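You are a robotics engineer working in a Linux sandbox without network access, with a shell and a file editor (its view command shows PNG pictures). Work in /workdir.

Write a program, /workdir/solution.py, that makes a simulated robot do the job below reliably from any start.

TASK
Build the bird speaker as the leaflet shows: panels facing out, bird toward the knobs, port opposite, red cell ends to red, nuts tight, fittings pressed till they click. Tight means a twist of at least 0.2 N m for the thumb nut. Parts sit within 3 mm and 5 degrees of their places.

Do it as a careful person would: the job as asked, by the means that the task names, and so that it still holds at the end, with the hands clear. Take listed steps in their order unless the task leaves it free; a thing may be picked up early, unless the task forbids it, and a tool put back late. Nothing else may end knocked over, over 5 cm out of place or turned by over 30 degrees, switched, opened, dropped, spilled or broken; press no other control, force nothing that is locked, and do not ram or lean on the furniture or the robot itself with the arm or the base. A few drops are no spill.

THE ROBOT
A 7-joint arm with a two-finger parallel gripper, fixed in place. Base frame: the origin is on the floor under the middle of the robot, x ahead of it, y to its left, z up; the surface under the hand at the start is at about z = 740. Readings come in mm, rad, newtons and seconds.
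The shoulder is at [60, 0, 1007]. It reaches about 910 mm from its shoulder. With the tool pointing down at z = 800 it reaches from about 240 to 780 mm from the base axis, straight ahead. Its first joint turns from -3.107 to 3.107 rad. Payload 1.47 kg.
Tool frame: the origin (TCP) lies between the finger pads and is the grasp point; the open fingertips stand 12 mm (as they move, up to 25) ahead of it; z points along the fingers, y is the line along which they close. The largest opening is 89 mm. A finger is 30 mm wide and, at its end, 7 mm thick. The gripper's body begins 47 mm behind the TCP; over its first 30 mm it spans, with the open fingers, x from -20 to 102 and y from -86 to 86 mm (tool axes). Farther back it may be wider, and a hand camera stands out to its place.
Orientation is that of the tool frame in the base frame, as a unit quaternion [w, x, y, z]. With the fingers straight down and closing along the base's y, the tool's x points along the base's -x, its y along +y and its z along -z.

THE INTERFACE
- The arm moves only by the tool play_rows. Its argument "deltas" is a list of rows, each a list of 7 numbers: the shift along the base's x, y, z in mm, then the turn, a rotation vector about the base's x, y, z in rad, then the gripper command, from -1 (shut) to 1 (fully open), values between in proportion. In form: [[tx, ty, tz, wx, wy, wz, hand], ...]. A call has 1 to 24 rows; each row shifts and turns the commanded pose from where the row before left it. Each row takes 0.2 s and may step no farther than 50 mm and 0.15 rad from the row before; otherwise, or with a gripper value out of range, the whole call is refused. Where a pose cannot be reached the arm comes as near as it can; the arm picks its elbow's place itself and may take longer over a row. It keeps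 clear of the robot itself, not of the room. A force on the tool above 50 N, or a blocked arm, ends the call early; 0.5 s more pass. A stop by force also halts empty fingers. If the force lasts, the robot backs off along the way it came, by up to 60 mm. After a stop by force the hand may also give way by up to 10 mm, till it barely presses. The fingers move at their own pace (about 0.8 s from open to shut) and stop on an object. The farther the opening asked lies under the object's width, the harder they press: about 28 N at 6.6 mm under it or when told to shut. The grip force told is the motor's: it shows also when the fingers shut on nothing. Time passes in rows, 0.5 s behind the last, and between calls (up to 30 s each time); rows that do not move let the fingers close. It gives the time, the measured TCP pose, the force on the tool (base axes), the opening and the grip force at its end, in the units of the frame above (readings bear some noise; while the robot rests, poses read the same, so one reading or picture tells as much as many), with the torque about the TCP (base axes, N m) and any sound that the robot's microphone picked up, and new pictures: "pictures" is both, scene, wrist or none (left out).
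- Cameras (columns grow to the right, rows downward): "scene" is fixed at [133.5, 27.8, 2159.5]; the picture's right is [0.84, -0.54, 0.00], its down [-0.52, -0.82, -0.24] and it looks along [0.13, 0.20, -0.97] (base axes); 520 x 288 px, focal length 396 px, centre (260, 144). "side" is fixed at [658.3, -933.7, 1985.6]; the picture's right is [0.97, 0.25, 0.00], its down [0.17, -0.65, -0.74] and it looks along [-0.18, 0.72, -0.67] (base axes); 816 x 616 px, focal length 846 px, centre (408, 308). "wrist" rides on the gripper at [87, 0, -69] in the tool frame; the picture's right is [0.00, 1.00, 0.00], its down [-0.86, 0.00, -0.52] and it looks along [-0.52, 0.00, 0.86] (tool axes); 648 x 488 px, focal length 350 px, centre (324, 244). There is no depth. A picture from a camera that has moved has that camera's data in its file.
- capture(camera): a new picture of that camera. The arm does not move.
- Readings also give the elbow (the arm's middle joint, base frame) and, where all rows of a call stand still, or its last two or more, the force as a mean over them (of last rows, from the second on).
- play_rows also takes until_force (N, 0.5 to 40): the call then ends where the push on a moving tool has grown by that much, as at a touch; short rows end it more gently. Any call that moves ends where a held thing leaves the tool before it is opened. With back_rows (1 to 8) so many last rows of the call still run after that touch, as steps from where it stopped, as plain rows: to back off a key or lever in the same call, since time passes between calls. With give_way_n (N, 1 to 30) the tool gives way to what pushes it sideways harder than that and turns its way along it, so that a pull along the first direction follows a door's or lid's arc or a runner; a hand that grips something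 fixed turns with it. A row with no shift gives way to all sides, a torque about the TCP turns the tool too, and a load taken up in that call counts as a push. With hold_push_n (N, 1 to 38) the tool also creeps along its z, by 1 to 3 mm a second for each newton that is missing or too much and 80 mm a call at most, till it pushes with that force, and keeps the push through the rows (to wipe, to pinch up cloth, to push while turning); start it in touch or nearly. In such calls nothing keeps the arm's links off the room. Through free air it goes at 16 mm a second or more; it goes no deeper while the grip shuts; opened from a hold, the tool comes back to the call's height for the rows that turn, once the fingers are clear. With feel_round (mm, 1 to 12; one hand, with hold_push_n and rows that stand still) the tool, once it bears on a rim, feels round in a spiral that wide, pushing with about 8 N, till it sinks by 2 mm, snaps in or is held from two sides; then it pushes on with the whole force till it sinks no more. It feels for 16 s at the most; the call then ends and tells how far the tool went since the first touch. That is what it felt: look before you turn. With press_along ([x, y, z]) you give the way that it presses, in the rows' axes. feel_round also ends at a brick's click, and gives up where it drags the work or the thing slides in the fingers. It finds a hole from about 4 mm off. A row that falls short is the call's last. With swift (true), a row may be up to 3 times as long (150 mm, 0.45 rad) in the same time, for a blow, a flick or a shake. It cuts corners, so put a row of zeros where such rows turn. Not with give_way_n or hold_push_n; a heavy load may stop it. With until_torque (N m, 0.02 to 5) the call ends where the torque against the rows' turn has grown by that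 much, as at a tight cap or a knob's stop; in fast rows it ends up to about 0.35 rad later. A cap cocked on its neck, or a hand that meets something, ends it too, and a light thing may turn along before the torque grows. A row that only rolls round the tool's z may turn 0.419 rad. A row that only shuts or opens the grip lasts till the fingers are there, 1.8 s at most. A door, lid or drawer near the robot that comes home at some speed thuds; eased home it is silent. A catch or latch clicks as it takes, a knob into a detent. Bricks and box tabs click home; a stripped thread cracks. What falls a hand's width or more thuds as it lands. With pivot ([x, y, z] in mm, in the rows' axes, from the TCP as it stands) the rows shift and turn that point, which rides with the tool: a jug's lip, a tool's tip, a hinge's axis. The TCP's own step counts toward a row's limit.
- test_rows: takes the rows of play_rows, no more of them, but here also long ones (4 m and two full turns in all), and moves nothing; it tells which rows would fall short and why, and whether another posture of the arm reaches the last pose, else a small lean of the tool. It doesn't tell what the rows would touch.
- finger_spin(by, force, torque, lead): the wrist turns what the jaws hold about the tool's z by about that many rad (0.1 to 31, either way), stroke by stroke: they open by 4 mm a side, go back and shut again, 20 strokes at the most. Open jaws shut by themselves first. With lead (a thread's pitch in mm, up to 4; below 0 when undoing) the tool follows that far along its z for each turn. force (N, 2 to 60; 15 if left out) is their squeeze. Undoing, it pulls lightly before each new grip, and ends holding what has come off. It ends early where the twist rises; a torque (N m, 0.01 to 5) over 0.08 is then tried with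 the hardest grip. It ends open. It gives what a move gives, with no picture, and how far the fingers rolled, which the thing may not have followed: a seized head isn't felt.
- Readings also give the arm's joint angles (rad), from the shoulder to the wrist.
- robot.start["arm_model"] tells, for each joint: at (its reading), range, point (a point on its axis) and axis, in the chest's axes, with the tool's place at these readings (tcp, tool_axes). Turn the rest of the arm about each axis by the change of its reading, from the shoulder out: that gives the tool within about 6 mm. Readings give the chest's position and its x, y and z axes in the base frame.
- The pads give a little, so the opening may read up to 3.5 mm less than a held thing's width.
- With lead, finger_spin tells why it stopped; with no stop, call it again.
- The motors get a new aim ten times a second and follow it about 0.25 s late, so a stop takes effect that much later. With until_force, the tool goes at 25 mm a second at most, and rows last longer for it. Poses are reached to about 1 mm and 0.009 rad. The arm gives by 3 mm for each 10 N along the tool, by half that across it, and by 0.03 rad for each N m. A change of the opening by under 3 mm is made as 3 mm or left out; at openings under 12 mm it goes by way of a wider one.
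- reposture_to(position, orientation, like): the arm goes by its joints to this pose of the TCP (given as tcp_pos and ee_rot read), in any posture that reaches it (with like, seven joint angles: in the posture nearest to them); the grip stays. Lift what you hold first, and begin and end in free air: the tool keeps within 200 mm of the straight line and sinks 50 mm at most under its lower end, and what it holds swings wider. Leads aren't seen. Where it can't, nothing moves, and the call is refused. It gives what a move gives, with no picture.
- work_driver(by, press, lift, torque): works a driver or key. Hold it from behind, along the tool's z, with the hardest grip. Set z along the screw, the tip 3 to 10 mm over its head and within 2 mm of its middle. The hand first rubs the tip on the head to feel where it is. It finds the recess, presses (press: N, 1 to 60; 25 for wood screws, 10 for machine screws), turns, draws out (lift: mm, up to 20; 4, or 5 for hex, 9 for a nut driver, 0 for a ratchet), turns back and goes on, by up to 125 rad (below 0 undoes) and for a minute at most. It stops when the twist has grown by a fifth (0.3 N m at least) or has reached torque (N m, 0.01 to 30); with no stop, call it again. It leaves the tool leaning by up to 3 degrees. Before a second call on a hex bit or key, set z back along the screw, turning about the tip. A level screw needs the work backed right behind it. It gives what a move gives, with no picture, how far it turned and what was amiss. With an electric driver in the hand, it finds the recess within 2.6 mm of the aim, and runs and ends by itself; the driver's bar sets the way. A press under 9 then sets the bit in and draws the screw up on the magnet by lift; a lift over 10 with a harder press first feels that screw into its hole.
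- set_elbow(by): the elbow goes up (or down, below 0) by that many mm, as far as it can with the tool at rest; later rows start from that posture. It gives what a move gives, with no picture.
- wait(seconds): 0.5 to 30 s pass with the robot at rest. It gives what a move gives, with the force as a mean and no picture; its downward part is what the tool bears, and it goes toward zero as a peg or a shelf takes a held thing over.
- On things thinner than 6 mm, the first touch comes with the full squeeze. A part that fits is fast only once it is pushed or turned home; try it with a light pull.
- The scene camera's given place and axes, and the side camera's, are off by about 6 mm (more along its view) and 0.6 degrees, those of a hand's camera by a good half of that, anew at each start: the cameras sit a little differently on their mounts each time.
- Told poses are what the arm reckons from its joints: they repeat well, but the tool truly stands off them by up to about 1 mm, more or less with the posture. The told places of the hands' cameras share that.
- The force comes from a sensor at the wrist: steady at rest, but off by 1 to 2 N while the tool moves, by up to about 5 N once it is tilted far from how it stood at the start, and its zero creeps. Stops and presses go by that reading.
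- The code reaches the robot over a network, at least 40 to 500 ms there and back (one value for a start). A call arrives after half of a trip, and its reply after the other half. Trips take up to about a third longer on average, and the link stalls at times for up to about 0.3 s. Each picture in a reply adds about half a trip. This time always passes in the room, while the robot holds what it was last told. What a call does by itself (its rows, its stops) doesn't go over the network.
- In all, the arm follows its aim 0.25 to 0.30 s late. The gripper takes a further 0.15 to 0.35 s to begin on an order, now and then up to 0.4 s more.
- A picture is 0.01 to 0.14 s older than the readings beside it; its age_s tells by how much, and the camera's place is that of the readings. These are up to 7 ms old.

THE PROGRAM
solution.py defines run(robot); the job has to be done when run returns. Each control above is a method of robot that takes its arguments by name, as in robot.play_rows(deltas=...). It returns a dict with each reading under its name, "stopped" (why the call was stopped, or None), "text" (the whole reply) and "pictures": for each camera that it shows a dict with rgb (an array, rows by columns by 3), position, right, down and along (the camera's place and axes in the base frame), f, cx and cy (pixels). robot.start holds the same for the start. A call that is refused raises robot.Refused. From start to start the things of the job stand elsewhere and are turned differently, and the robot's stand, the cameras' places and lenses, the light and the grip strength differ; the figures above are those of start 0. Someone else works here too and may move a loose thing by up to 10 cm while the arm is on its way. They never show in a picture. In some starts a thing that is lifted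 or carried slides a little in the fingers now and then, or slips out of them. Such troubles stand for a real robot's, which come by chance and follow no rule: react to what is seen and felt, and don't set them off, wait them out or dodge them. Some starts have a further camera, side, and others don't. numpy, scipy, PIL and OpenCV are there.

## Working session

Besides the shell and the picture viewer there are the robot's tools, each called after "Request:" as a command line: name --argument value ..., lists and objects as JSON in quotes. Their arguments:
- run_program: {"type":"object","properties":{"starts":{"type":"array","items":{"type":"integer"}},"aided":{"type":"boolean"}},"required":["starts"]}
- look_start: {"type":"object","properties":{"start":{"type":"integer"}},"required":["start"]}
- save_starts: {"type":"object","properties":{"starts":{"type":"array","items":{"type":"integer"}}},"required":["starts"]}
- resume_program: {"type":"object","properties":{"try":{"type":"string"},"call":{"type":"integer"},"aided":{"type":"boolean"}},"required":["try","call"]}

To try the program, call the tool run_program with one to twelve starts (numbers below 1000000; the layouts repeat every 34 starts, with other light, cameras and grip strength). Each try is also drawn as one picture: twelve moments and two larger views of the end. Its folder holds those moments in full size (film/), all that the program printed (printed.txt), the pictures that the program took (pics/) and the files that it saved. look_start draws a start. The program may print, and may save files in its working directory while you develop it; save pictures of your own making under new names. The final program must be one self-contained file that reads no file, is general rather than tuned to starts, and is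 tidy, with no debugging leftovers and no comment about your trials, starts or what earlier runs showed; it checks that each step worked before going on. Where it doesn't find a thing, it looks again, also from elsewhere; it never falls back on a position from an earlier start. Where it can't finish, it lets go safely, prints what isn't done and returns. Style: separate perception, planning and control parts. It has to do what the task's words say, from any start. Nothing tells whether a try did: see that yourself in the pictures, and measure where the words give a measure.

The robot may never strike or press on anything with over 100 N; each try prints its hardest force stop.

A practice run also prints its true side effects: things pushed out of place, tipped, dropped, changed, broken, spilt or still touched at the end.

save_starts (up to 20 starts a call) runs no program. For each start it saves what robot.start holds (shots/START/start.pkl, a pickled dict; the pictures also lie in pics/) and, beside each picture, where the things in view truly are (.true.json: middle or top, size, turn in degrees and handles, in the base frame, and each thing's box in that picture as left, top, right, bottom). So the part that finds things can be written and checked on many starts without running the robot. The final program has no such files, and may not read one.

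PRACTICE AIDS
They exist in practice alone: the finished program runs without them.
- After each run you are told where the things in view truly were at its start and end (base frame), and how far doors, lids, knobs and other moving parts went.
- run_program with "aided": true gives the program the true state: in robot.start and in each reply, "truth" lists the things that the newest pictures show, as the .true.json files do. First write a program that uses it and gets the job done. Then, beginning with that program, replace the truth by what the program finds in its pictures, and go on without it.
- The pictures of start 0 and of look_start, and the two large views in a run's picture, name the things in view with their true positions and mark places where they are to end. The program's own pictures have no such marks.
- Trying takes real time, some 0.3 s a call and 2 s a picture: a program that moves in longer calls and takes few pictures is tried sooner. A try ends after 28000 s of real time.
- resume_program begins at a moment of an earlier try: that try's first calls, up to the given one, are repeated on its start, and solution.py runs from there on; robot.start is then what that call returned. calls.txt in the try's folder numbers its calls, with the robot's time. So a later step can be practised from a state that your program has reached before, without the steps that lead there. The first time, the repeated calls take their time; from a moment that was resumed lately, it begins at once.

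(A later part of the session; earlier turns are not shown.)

```bash
cd /workdir; cat src/g_arm.py src/h_look.py
```

```text
# =============================================================================
# Control: the arm and the gripper
# =============================================================================


class Setback(Exception):
    """Something did not go as planned; the step can be tried again, after a new look at the place."""

    def __init__(self, reason, place=None):
        super().__init__(reason)
        self.place = place


class Arm:
    """Moves the tool between poses, and keeps its newest readings."""

    def __init__(self, robot):
        self.robot = robot
        self.mount = np.eye(4)
        self.offsets = []
        self.hand = 1.0
        self.clicks = 0
        self.hitch = None   # why the last move ended early
        self.tare = np.zeros(3)
        self._read(robot.start)
        self.aim = self.tool

    def _read(self, reply):
        self.reply = reply
        self.opening = reply["width"]
        self.force = np.array(reply["force"]) - self.tare
        self.swivel, self.roll = reply["joint angles"][2], reply["joint angles"][6]
        self.clicks += "snap" in reply["text"] or "click" in reply["text"]
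        picture = (reply.get("pictures") or {}).get("wrist")
        if picture:
            self.view = View(picture, self.opening, self.mount)
            self.tool = self.view.tool
            self.offsets.append(self.tool[:3, 3] - reply["tcp_pos"])
        else:
            turn = Rotation.from_quat(np.roll(reply["ee_rot"], -1)).as_rotvec()
            self.tool = pose(reply["tcp_pos"] + np.median(self.offsets, axis=0), turn)

    def play(self, poses, **options):
        """Runs through the poses, one to a row. Tells whether it came to their end."""
        poses = list(poses)
        while poses:
            part, poses = poses[:24], poses[24:]
            rows = [[*(b - a)[:3, 3].tolist(), *turn_of(b @ inverse(a)).tolist(), self.hand]
                    for a, b in zip([self.aim] + part, part)]
            self._read(self.robot.play_rows(deltas=rows, **{
                key: value for key, value in options.items() if key != "pictures" or not poses}))
            self.aim = part[-1]
            short = distance(self.aim, self.tool) - norm(self.force) * 0.35 + 100 * max(angle_between(self.aim, self.tool) - 0.05, 0)
            self.hitch = self.reply["stopped"] or short > 12 and "hold_push_n" not in options and "it fell short"
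            if self.hitch or short > 2.5:
                self.aim = self.tool
            if self.hitch:
                return False
        return True

    def rows_through(self, waypoints, stride):
        poses, start, roll = [], self.aim, self.roll
        for waypoint in waypoints:
            poses += glide(start, waypoint, roll, stride)
            start, roll = waypoint, roll if angle_between(start, waypoint) < 0.2 else wrist_of(waypoint)[1]
        return poses

    def move(self, waypoints, stride=40.0, look=False):
        """Goes through free air."""
        poses = self.rows_through(waypoints, stride)
        poses.append(poses[-1] if poses else self.aim)
        if not self.play(poses, **({"pictures": "wrist"} if look else {})):
            raise Setback("the arm was stopped: " + self.hitch)
        miss = twist_of(inverse(self.aim) @ self.tool)
        self.aim = self.aim @ pose(0.5 * miss[:3], 0.3 * miss[3:])

    def look(self):
        self.play([self.aim], pictures="wrist")
        return self.view

    def feel(self, waypoints, force, stride=5.0, **options):
        """Goes slowly till something pushes back with the force. Tells whether the way was free."""
        return self.play(self.rows_through(waypoints, stride), until_force=float(force), **options)

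    def settle(self, goal, point=(0, 0, 0), within=0.3):
        """Brings a point that rides with the tool to its goal; the joints take their aims in steps."""
        for attempt in range(8):
            self.move([goal], stride=20)
            miss = carry(goal, point) - carry(self.tool, point)
            if norm(miss[:2]) < within + 0.06 * attempt and abs(miss[2]) < 1:
                break
        if norm(miss) > 2.5:
            raise Setback("the arm does not get to its place")

    def zero(self):
        """Takes the present force reading for no force."""
        self.tare = self.tare + self.force
        self.force = np.zeros(3)

    def press(self, force, depth):
        """Pushes straight down, harder and harder, till something clicks or the force or the depth is reached."""
        start, clicks = self.tool, self.clicks
        outward = np.r_[unit(start[:2, 3] - SHOULDER[:2]), 0]
        for _ in range(24):
            goal = force if self.clicks == clicks else 7.0
            if self.force[2] > goal - 1.5 or self.tool[2, 3] < start[2, 3] - depth:
                break
            sideways = (0.6 * (start - self.tool)[:3, 3] + 0.1 * self.force) * (1, 1, 0)
            deeper = np.clip(0.3 * (goal - self.force[2]), 0.5, 1.8)
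            if not self.play([shifted(self.aim, sideways - deeper * (Z + 0.3 * outward))] * 2):
                break
            trace("push", twist_of(self.tool)[:3] - twist_of(start)[:3], self.force, self.clicks)

    def relax(self):
        """Takes the load off the tool, so that it does not spring when it lets go."""
        for _ in range(5):
            if norm(self.force) < 4:
                break
            outward = np.r_[unit(self.tool[:2, 3] - SHOULDER[:2]), 0]
            back = 0.25 * (self.force[2] - 2) * (Z + 0.3 * outward) + 0.12 * self.force * (1, 1, 0)
            self.play([shifted(self.aim, back)] * 2)

    def feel_round(self, radius):
        self.play([self.aim] * 4, hold_push_n=8.0, press_along=[0, 0, -1], feel_round=float(radius))
        self.aim = shifted(self.tool, -self.force * (0.15, 0.15, 0.3))

    def rub(self, radius, turn, point):
        """Slides in a small spiral, out and in again, under a light push."""
        phase = np.arange(1, 25) / 24
        sizes, angles = np.sin(np.pi * phase), 6 * np.pi * phase
        centre = carry(self.aim, point)
        rows = [flat(*(centre + radius * size * np.array([np.cos(angle), np.sin(angle), 0])), turn * size * np.sin(0.7 * angle))
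                @ shifted(self.aim, -centre) for size, angle in zip(sizes, angles)]
        self.play(rows, hold_push_n=4.0, press_along=[0, 0, -1])
        self.aim = shifted(self.tool, -self.force * (0.15, 0.15, 0.3))

    def set_hand(self, opening):
        """The fingers go to this opening during the next move."""
        self.hand = float(np.clip(2 * opening / FULL_OPENING - 1, -1, 1))

    def open_to(self, opening):
        self.set_hand(opening)
        self.play([self.aim] * 2)

    def wedge(self):
        """Shuts the fingers step by step on a slanting panel, and yields upward to it, till they bind."""
        for opening in np.arange(self.opening - 5, 15, -4):
            self.open_to(opening)
            note("  wedge", opening, self.opening, self.reply["grip_force"], self.force)
            if self.opening > opening + 2:
                break
            for _ in range(3):
                if self.force[2] > 7:
                    self.play([shifted(self.aim, 0.3 * (self.force[2] - 5) * Z)] * 2)
                    note("     yield", self.opening, self.reply["grip_force"], self.force, self.tool[:3, 3])

    def straighten_elbow(self):
        """Takes the posture with the elbow upright, from which the wrist turns equally far both ways."""
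        turn = np.roll(Rotation.from_matrix(self.tool[:3, :3]).as_quat(), 1)
        like = [float(bearing(self.tool)), -0.3, 0, 2.1, 0, 1.35, float(wrist_of(self.tool)[1])]
        try:
            self._read(self.robot.reposture_to(position=list(self.reply["tcp_pos"]), orientation=turn.tolist(), like=like))
        except self.robot.Refused:
            return
        self.aim = self.tool

    def spin(self, angle, **options):
        """Turns what is between the fingers. Tells how far they rolled, and whether the twist stopped them."""
        self._read(self.robot.finger_spin(by=float(angle), **options))
        self.aim = self.tool
        self.set_hand(self.opening)
        rolled = re.search(r"fingers rolled: (-?[\d.]+)", self.reply["text"])
        return abs(float(rolled[1])) if rolled else 0.0, "twist" in (self.reply["stopped"] or "")


# =============================================================================
# Control: looking about
# =============================================================================


@dataclass
class Hold:
    part: Thing
    grip: Grip
    held: np.ndarray    # the part's pose in the tool's frame
    tries: int = 0      # how often it has been aimed at its seat
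    slotted: int = 0    # and at a slot in its tray


class Lookout:
    """Carries the hand over the bench, and takes the pictures from which the scene is known."""

    def __init__(self, robot):
        self.arm = Arm(robot)
        self.scene = Scene()
        self.hold = None

    @property
    def load(self):
        return [(self.hold.part.shape, self.hold.held)] if self.hold else []

    def way_up(self, tool):
        return climb(tool, self.scene.bench + HEADROOM - lowest(tool, self.load))

    def travel(self, goal, look=False):
        """Goes up into free air, across, and down to the goal."""
        arm = self.arm
        if norm((goal - arm.aim)[:2, 3]) < 10 and angle_between(goal, arm.aim) < 0.1:
            arm.move([goal], look=look)
        else:
            arm.move([*self.way_up(arm.aim), *self.way_up(goal)[::-1], goal], look=look)

    def look_at(self, target, eye, heading=None, headroom=HEADROOM):
        tool = viewpoint(self.scene, target, eye, self.arm.tool, self.load, heading, headroom)
        if tool is None:
            raise Setback("no view of the place can be had")
        self.travel(tool, look=True)
        self.arm.view.carried = self.load
        return self.arm.view

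    def overlook(self, direction, radius, height):
        spoke = np.array([np.cos(direction), np.sin(direction), 0])
        foot = SHOULDER * (1, 1, 0) + self.scene.bench * Z
        return self.look_at(foot + radius * spoke, foot + (radius - 70) * spoke + height * Z, heading=direction)

    def look_round(self, place, height, twist=0.0, far=300.0, headroom=HEADROOM):
        """Views from three sides of a place at this height over the bench."""
        target = np.r_[place[:2], self.scene.bench + height]
        toward = np.arctan2(*(SHOULDER - target)[1::-1]) + twist
        eyes = [target + far * np.array([0.433 * np.cos(toward + turn), 0.433 * np.sin(toward + turn), 1]) for turn in (-1.9, 0, 1.9)]
        return [self.look_at(target, eye, headroom=headroom) for eye in eyes]

    def sweep(self):
        """Views of the bench to both sides of the plinth."""
        frame = self.scene.plinth.frame
        radius = norm(frame[:2, 3] - SHOULDER[:2]) + 70
        return [self.overlook(bearing(frame) + side, radius, 400) for side in (-0.4, 0.4)]

    def find_plinth(self):
        """Looks from high up, in one direction after the other. Gives the view that shows the plinth."""
        scene = self.scene
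        first = bearing(scene.plinth.frame if scene.plinth else self.arm.tool)
        for turn in (0, 0.4, -0.4, 0.9, -0.9, 1.5, -1.5):
            view = self.overlook(first + turn, 570, 520)
            middle = SHOULDER + 570 * np.array([np.cos(first + turn), np.sin(first + turn), 0])
            shape = scene.plinth.shape if scene.plinth else PLINTH.shape
            for certainty, frame in find([view], replace(PLINTH, shape=shape), scene.rest(PLINTH), middle, 400):
                note("plinth found", certainty, frame[:3, 3])
                if certainty > 0.15:
                    scene.plinth = scene.plinth or Thing(PLINTH, frame)
                    scene.plinth.frame = frame
                    return view
        raise Setback("the plinth is not to be seen")

    def calibrate(self, wide):
        scene, views = self.scene, [wide]
        centre, middle = scene.plinth.frame[:3, 3], bearing(scene.plinth.frame)
        for turn, height, pitch in ((2.2, 200, 0), (0.8, 270, 0.35), (-0.8, 210, -0.2), (-2.2, 270, 0.2)):
            tool = flat(*centre[:2], scene.bench + height, middle + turn) @ DOWNWARD
            self.travel(tool @ pose((0, 0, height - 40), pitch * Y) @ pose((0, 0, 40 - height)), look=True)
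            views.append(self.arm.view)
        support = scene.calibrate(views)
        note("calibration", support, twist_of(self.arm.mount), scene.bench)
        if support < 0.4:
            self.arm.mount[:] = np.eye(4)
            raise Setback("the views of the plinth disagree")
        scene.read_holders(views[1:])

    def limber_up(self):
        """Takes the hand to a place from which the arm can set its elbow upright, and does so."""
        arm, height = self.arm, self.scene.bench + 360
        arm.move([*climb(arm.aim, height - arm.aim[2, 3]), flat(340, 290, height, 0.8) @ DOWNWARD])
        arm.straighten_elbow()

    def survey(self):
        scene = self.scene
        self.limber_up()
        views = [self.find_plinth()]
        self.calibrate(views[0])
        views += self.sweep()
        centre = scene.plinth.frame[:3, 3]
        for _, frame in find(views, LEAFLET, scene.rest(LEAFLET), centre, 400):
            scene.leaflet = Thing(LEAFLET, frame)
        for tray, kinds, height in ((FITTINGS_TRAY, FITTINGS, 20), (CASE_TRAY, CASE, 60)):
            scene.locate(views, [kind for kind in kinds if kind is not CARD], centre, 520)
            if not scene.all_of(*kinds):
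                raise Setback(f"the {tray.name} is not to be seen")
            places = np.array([thing.frame[:2, 3] for thing in scene.all_of(*kinds)])
            middle = np.mean(np.percentile(places, (15, 85), axis=0), axis=0)
            close = self.look_round(middle, height)
            scene.locate(close, kinds, middle, 280)
            if not (scene.all_of(kinds[0]) and scene.locate_tray(close, tray, scene.all_of(*kinds))):
                raise Setback(f"the {tray.name} is not to be made out")
        for kind in PARTS:
            self.seek(kind)
        show("survey", views, scene.obstacles(), False)

    def inspect(self, place, twist=0.0):
        """Brings what is known of a place up to date. What turns up there is looked at more closely."""
        scene, views = self.scene, self.look_round(place, 35, twist)
        for part in scene.review(views, place, 160):
            if part.fallen or abs(part.frame[2, 3] - scene.rest(part.kind)[2, 3]) > 1.5 or part.kind.fall.mark:
                close = self.look_round(part.middle, part.middle[2] - scene.bench, twist + 0.6, 135 + part.kind.radius, 35)
                scene.lose(part)
                scene.retrieve(close + views[1:2], part.kind, part.middle, 15 + part.kind.radius / 2)

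    def seek(self, kind):
        """Looks for the parts of a kind that are not accounted for: over the whole bench, then closely where they may be."""
        scene, frame = self.scene, self.scene.plinth.frame
        for twist in (0.5, -0.5):
            if scene.missing(kind) > 0:
                note("lacking", kind.name)
                views = [self.overlook(bearing(frame) + side + 0.2 * twist, radius, 380)
                         for side, radius in ((-0.7, 560), (-0.3, 720), (0, 450), (0.3, 720), (0.7, 560))]
                for place in scene.hints(views, kind):
                    if scene.missing(kind) > 0:
                        self.inspect(place, twist)

    def face_panel(self, panel, side=0):
        """Looks at the near or the far side of a panel, where its lean shows."""
        turn = sorted(spaced(2), key=lambda turn: turned(panel.frame, turn)[:2, 1] @ (SHOULDER - panel.frame[:3, 3])[:2])[side]
        front = turned(upright(panel.frame), turn)
        view = self.look_at(carry(front, (0, 0, 55)), carry(front, (0, -170, 260)))
        if not panel.face:
            panel.frame = panel.frame @ flat(0, 0, 0, turn)
        if not self.scene.refit(panel, [view], fit_leaning):
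            raise Setback("a panel is not where it was seen", front[:3, 3])
        return view

    def name_panels(self):
        """Reads each panel's relief, from the side that faces the robot first."""
        for panel in (panel for panel in self.scene.all_of(PANEL) if not panel.face and not panel.fallen):
            readings = []
            for side in (0, 1):
                view = self.face_panel(panel, side)
                readings.append((*read_panel(view, panel.frame), panel.frame, carving(view, panel.frame)))
                if readings[-1][0] > PLAIN_BACK:
                    break
            _, panel.face, panel.frame, panel.carving = max(readings, key=lambda reading: reading[0])
```

```bash
cd /workdir; cat src/f_plan.py
```

```text
# =============================================================================
# Planning: what the arm can reach, where it can pass and how it takes a part
# =============================================================================

SHOULDER = np.array([60.0, 0.0, 1007.0])
UPPER_ARM, FOREARM, WRIST_OFFSET = 297.7, 351.2, 76.0
EASY_STRETCH, FULL_STRETCH, FULL_ROLL, FULL_TILT = 615.0, 641.0, 2.93, 1.22
HEADROOM = 162.0    # above this height over the bench the way is free
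EASY_PLAN = 8.0     # a plan that costs more comes close to an obstacle or to the end of the reach
BRUSH = 1.5         # the hand's shape is drawn so much too large


def wrist_of(tool):
    """The wrist's distance from the shoulder, and the last joint's angle."""
    axis = tool[:3, 2]
    flange = tool[:3, 3] - WRIST * axis - SHOULDER
    ahead = unit(flange * (1, 1, 0))
    span = norm(flange - WRIST_OFFSET * ahead)
    bend = np.arccos(min((span ** 2 + FOREARM ** 2 - UPPER_ARM ** 2) / (2 * span * FOREARM), 1))
    slope = np.arcsin(flange[2] / span) - bend - 0.22
    forearm = np.cos(slope) * ahead + np.sin(slope) * Z
    outward = unit(forearm - axis * (forearm @ axis))
    plumb = wrap(np.arctan2(ahead[1], ahead[0]) - np.arctan2(tool[1, 0] + tool[0, 1], tool[0, 0] - tool[1, 1]))
    roll = plumb + wrap(np.arctan2(-outward @ tool[:3, 1], outward @ tool[:3, 0]) - plumb)
    return norm(flange - WRIST_OFFSET * outward), roll


def strain(tool):
    """How awkward a pose is for the arm; infinite where it is out of reach."""
    tilt = np.pi - tilt_of(tool)
    if tilt > FULL_TILT:
        return np.inf
    stretch, roll = wrist_of(tool)
    cramped = norm(carry(tool, -WRIST * Z)[:2] - SHOULDER[:2]) < 240
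    if cramped or stretch > FULL_STRETCH or abs(roll) > FULL_ROLL:
        return np.inf
    return 0.08 * roll ** 2 + 5 * max(0.0, abs(roll) - 2.5) + max(0.0, stretch - 605) / 15 + 4 * max(0.0, tilt - 0.8)


def bearing(frame):
    return np.arctan2(*(frame[1::-1, 3] - SHOULDER[1::-1]))


def heading_and_lean(tool, roll):
    """Splits a tool's turn into one about the vertical, counted as the last joint does, and a lean."""
    normal = np.cross(-Z, tool[:3, 2])
    lean = unit(normal) * np.arctan2(norm(normal), -tool[2, 2])
    straight = bearing(tool) - roll
    return straight + wrap(yaw_of(pose(turn=-lean) @ tool) - straight), lean


def glide(start, goal, roll, stride):
    """Poses along a straight line that turn the way round which the last joint allows."""
    heading, lean = heading_and_lean(start, roll)
    last_heading, last_lean = heading_and_lean(goal, roll if angle_between(start, goal) < 0.2 else wrist_of(goal)[1])
    turn = np.hypot(last_heading - heading, norm(last_lean - lean))
    count = int(np.ceil(max(distance(start, goal) / stride, turn / 0.12, 1)))
    return [pose(start[:3, 3] + k * (goal - start)[:3, 3], lean + k * (last_lean - lean))
            @ flat(0, 0, 0, heading + k * (last_heading - heading)) @ DOWNWARD
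            for k in np.arange(1, count + 1) / count]


def climb(tool, rise):
    """Poses that go straight up, and in toward the base where the arm's reach ends."""
    poses, inward = [], np.r_[unit(SHOULDER[:2] - tool[:2, 3]), 0]
    count = int(np.ceil(max(rise, 0) / 20))
    for _ in range(count):
        tool = shifted(tool, rise / count * Z)
        while wrist_of(tool)[0] > FULL_STRETCH + 2:
            tool = shifted(tool, inward)
        poses.append(tool)
    return poses


def lowest(tool, load):
    """The height of the lowest point of the hand and of what it holds."""
    points = [carry(tool, hand_shape(round(FULL_OPENING / 2)).skin)]
    points += [carry(tool @ held, shape.skin) for shape, held in load]
    return np.vstack(points)[:, 2].min()


def visit_cost(tool, grip, opening, part, obstacles, bench):
    """What it costs to come down to a pose, to open or shut there, and to leave with or without the part."""
    hand, held = hand_shape(round(opening)), inverse(grip.tool)
    if carry(tool, hand_shape(round(grip.width)).skin)[:, 2].min() < bench + 1:
        return np.inf
    obstacles = [(shape, frame) for shape, frame in obstacles if distance(frame, tool) < 480]
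    gap = gap_between(hand, tool, obstacles)
    for above in climb(tool, bench + HEADROOM - lowest(tool, [(part, held)])):
        if gap < -BRUSH:
            break
        gap = gap_between(hand, above, obstacles, gap)
        if norm(above[:2, 3] - tool[:2, 3]) > 0.5:
            free = above[2, 3] > tool[2, 3] + 25
            gap = min(gap, gap_between(part, above @ held, obstacles) - 2 * BRUSH) if free else -np.inf
    return np.inf if gap < -BRUSH else 3 * (1 - gap / 12) ** 2 + 4 * max(0.0, 1 - gap)


def twins(kind, frame):
    """The poses in which a part looks as it does in this one."""
    return [frame @ flat(0, 0, 0, yaw) for yaw in spaced(kind.symmetry or 24)]


@dataclass
class Transfer:
    grip: Grip
    goal: np.ndarray
    cost: float


def plan_transfer(kind, frame, goals, obstacles, bench, grips):
    """The cheapest grip that takes the part from its pose to one of the goals, or None."""
    strains, visits = {}, {}

    def cached(table, tool, work, *details):
        key = tuple(np.round(tool[:3].ravel() + 1e-4, 2))
        if key not in table:
            table[key] = work(tool, *details)
        return table[key]

    options = []
    for grip in grips:
        overlean = max(norm(grip.tipped(frame)[:2, 2]) - SLOT_LEAN + 0.02, 0.0) if grip.tip else 0.0
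        taking = grip.cost + 80 * overlean + strain(grip.taking(frame)) if overlean < 0.13 else np.inf
        if np.isfinite(taking):
            options += [Transfer(grip, goal, taking + cached(strains, goal @ grip.tool, strain)) for goal in goals]
    best = Transfer(None, None, np.inf)
    for option in sorted(options, key=lambda option: option.cost):
        grip = option.grip
        for tool, opening in ((grip.taking(frame), grip.coming), (option.goal @ grip.tool, grip.going)):
            if option.cost < best.cost:
                option.cost += cached(visits, tool, visit_cost, grip, opening, kind.shape, obstacles, bench)
        if option.cost < best.cost:
            best = option
    return best if best.grip else None


def straight(grips):
    """The grips that bear a push."""
    return [grip for grip in grips if norm(grip.tool[:2, 3]) < 5 and grip.tool[2, 2] < -0.95]


def plan_pick(scene, parts, goals, grips, limit=np.inf):
    """Of several like parts, the one that is easiest to take to one of the goals; None if none costs under the limit."""
    plans = [(plan_transfer(part.kind, part.frame, goals, scene.obstacles(without=part), scene.bench, grips), part) for part in parts]
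    return min(((plan.cost, part) for plan, part in plans if plan and plan.cost < limit),
               key=lambda entry: entry[0], default=(None, None))[1]


def plan_goal(scene, kind, grip, held, goals):
    """The goal to which a part is best brought as it lies in the hand, or None."""
    grip = replace(grip, tool=inverse(held))
    costs = [strain(goal @ grip.tool) for goal in goals]
    costs = [cost + visit_cost(goal @ grip.tool, grip, grip.going, kind.shape, scene.obstacles(), scene.bench)
             if np.isfinite(cost) else cost for cost, goal in zip(costs, goals)]
    return goals[np.argmin(costs)] if np.isfinite(min(costs, default=np.inf)) else None


def plan_press(scene, kind, frame):
    """How the fingertips best press on a part in its place."""
    plan = plan_transfer(kind, frame, [frame], scene.obstacles(), scene.bench, kind.presses)
    return plan and plan.grip


def plan_parking(scene, panels, goals):
    """A panel, and the seats in a free slot from which a straight grip can take it on; or None."""
    for slot in sorted(scene.free_slots(PANEL), key=lambda slot: distance(slot, pose(SHOULDER))):
        seats = [seat for seat in either_way(slot) if plan_pick(scene, [Thing(PANEL, seat)], goals, straight(PANEL.grips), EASY_PLAN)]
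        panel = plan_pick(scene, panels, seats, PANEL.grips)
        if panel:
            return panel, seats
    return None


def open_places(scene, count=8):
    """The roomiest places within easy reach, in the trays and on the strip of bench between them."""
    first, second = (carry(tray.frame, np.outer(np.linspace(-100, 100, 9), Y)) for tray in scene.trays.values())
    points = np.vstack([first + share * (second - first) for share in np.linspace(-0.15, 1.15, 40)])
    taken = cKDTree(np.vstack([carry(frame, shape.skin)[:, :2] for shape, frame in scene.obstacles()]))
    worth = np.minimum(taken.query(points[:, :2])[0], 45) - 0.1 * np.abs(norm(points[:, :2] - SHOULDER[:2]) - 520)
    places = []
    for point in points[np.argsort(-worth)]:
        if len(places) < count and scene.floor_at(point) < scene.bench + DECK and all(norm(point - other) > 45 for other in places):
            places.append(point)
    return places


def berths(scene, kind, slots=True):
    """Sets of poses in which a part can be put down; the best set first."""
    if kind.slots and slots:
        yield [seat for slot in scene.free_slots(kind) for seat in either_way(slot)]
    if kind is PANEL:
        others = [(thing.shape, thing.frame) for thing in scene.loose]
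        for slope, angles in ((0.17, [0.0]), (0.6, spaced(4))):
            poses = [spun(scene.tray_of(kind).frame @ perch @ pose(turn=(slope - np.pi / 2) * X), angle) for perch in PERCHES for angle in angles]
            yield [frame for frame in poses if gap_between(kind.shape, frame, others) > 4]
    places, drop = open_places(scene), 1.0 if kind is POST else 6.0
    for turn in kind.fall.releases:
        poses = [flat(*place[:2], 0, bearing(pose(place)) + yaw) @ kind.lying(turn, scene.floor_at(place) + drop)
                 for place in places for yaw in spaced(8)]
        yield [frame for frame in poses if gap_between(kind.shape, frame, around(frame, scene.obstacles(), 400)) > 4]


def resting_place(scene, kind, frame):
    """Where a part can be put down just as it is turned."""
    place = open_places(scene)[0]
    return flat(*place[:2], 0) @ kind.lying(pose(turn=turn_of(frame)), scene.floor_at(place) + 6)


def plan_righting(scene, part, spoilt):
    """The best set of berths to which a fallen part can be taken, and the grips for it; or None."""
    kind, others = part.kind, scene.obstacles(without=part)
    grips = [grip for grip in (RELIEF_GRIPS.get(part.face, []) if kind is PANEL else kind.fall.grips) if grip not in spoilt]
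    for goals in berths(scene, kind):
        if plan_transfer(kind, part.frame, goals, others, scene.bench, grips):
            return goals, grips
    return None


def prise_cost(scene, prise, frame, others):
    """What it costs to come to a lying panel's edge and to swing it up."""
    tool, opening = prise.arrival(frame)
    tips = carry(tool, finger_shape(round(opening)).skin)
    low = tips[np.argmin(tips[:, 2])]
    gap = gap_between(hand_shape(round(opening)), tool, others, min(2 * (low[2] - scene.floor_at(low)), 12))
    if gap < 0:
        return np.inf
    start = tool @ pose(-25 * Z)
    swing = prise.swing(frame)
    way = [(above, opening) for above in (tool @ pose(-12 * Z), start, *climb(start, scene.bench + HEADROOM - lowest(start, [])))]
    way += swing + [(above, 8) for above in climb(swing[-1][0], 100)]
    for tool, opening in way:
        gap = gap_between(hand_shape(round(opening)), tool, others, gap)
        if gap < -BRUSH:
            return np.inf
    swept = gap_between(PANEL.shape, swing[-1][0] @ pose(-15 * Z) @ inverse(prise.grip.tool), others)
    return strain(swing[-1][0]) + 3 * (1 - gap / 12) ** 2 + 4 * max(0.0, 1 - gap) + max(0.0, -swept)


def plan_prise(scene, panel, quarters, spoilt, limit=np.inf):
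    """The cheapest way to take a lying panel by one of these edges; None if none costs under the limit."""
    others, failures = around(panel.frame, scene.obstacles(without=panel), 520), [prise.quarter for prise in spoilt if isinstance(prise, Prise)]
    options = [(prise.cost + 4 * failures.count(prise.quarter) + strain(prise.arrival(panel.frame)[0]), prise)
               for prise in prises(bool(panel.frame[2, 1] < 0)) if prise.quarter in quarters and prise not in spoilt]
    best = None
    for cost, prise in sorted(options, key=lambda option: option[0]):
        if cost >= limit:
            break
        cost += prise_cost(scene, prise, panel.frame, others)
        if cost < limit:
            limit, best = cost, prise
    note("prise", limit, best and (best.quarter, best.bite, best.reach, round(best.slant, 2), best.rock))
    return best


def plan_plinth_place(scene):
    """A place close by at which the arm reaches all the nuts and panels with ease; None if the plinth stands so."""
    tools = [step.seat @ flat(0, 0, step.mouth) @ step.kind.grips[0].tool for step in scene.to_do if step.kind in (NUT, PANEL)]
    start = scene.plinth.frame

    def overreach(frame):
        return max(max(wrist_of(frame @ tool)[0] for tool in tools) - EASY_STRETCH, 0.0)

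    if not tools or overreach(start) < 8:
        return None
    options = []
    for way, slant, yaw in itertools.product((20, 30, 40), both_ways(0.4), both_ways(0.12, 0.24, 0.36)):
        toward = bearing(start) + np.pi + slant
        frame = turned(shifted(start, (way * np.cos(toward), way * np.sin(toward), 0)), yaw)
        options.append((overreach(frame) + 0.1 * way + 15 * abs(yaw) + abs(slant), frame))
    others = scene.obstacles(without=scene.plinth)
    room = min(gap_between(scene.plinth.shape, start, others), 8)
    return next((frame for _, frame in sorted(options, key=lambda option: option[0])
                 if gap_between(scene.plinth.shape, frame, others) >= room), None)


def viewpoint(scene, target, eye, present, load, heading, headroom):
    """A pose that puts the camera at the eye, or as near as the arm can, with the target well in view."""
    inward, hand = np.r_[unit(SHOULDER[:2] - eye[:2]), 0], hand_shape(round(FULL_OPENING))
    headings = spaced(24) if heading is None else heading + np.array(both_ways(0.2, 0.4))
    for retreat in np.arange(0, 400, 20):
        place, options = eye + retreat * inward, []
        for yaw, pitch in itertools.product(headings, np.arange(-0.3, 0.95, 0.15)):
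            tool = flat(0, 0, 0, yaw) @ DOWNWARD @ pose(turn=pitch * Y)
            tool[:3, 3] = place - carry(tool, CAMERA[:3, 3])
            right, down, along = carry(inverse(tool @ CAMERA), target)
            aside = np.hypot(right / along, down / along + 0.12)
            if along > 0 and aside < 0.3:
                cost = strain(tool) + 4 * aside + abs(pitch) + 0.3 * angle_between(tool, present)
                options.append((cost, tool))
        for cost, tool in sorted(options, key=lambda option: option[0]):
            height = lowest(tool, load) - scene.bench
            if np.isfinite(cost) and height > headroom and all(
                    gap_between(hand, above, scene.obstacles(), 25) >= 25 for above in [tool, *climb(tool, HEADROOM - height)]):
                return tool
        eye = eye + (5 if headroom == HEADROOM else 15) * Z
    return None
```

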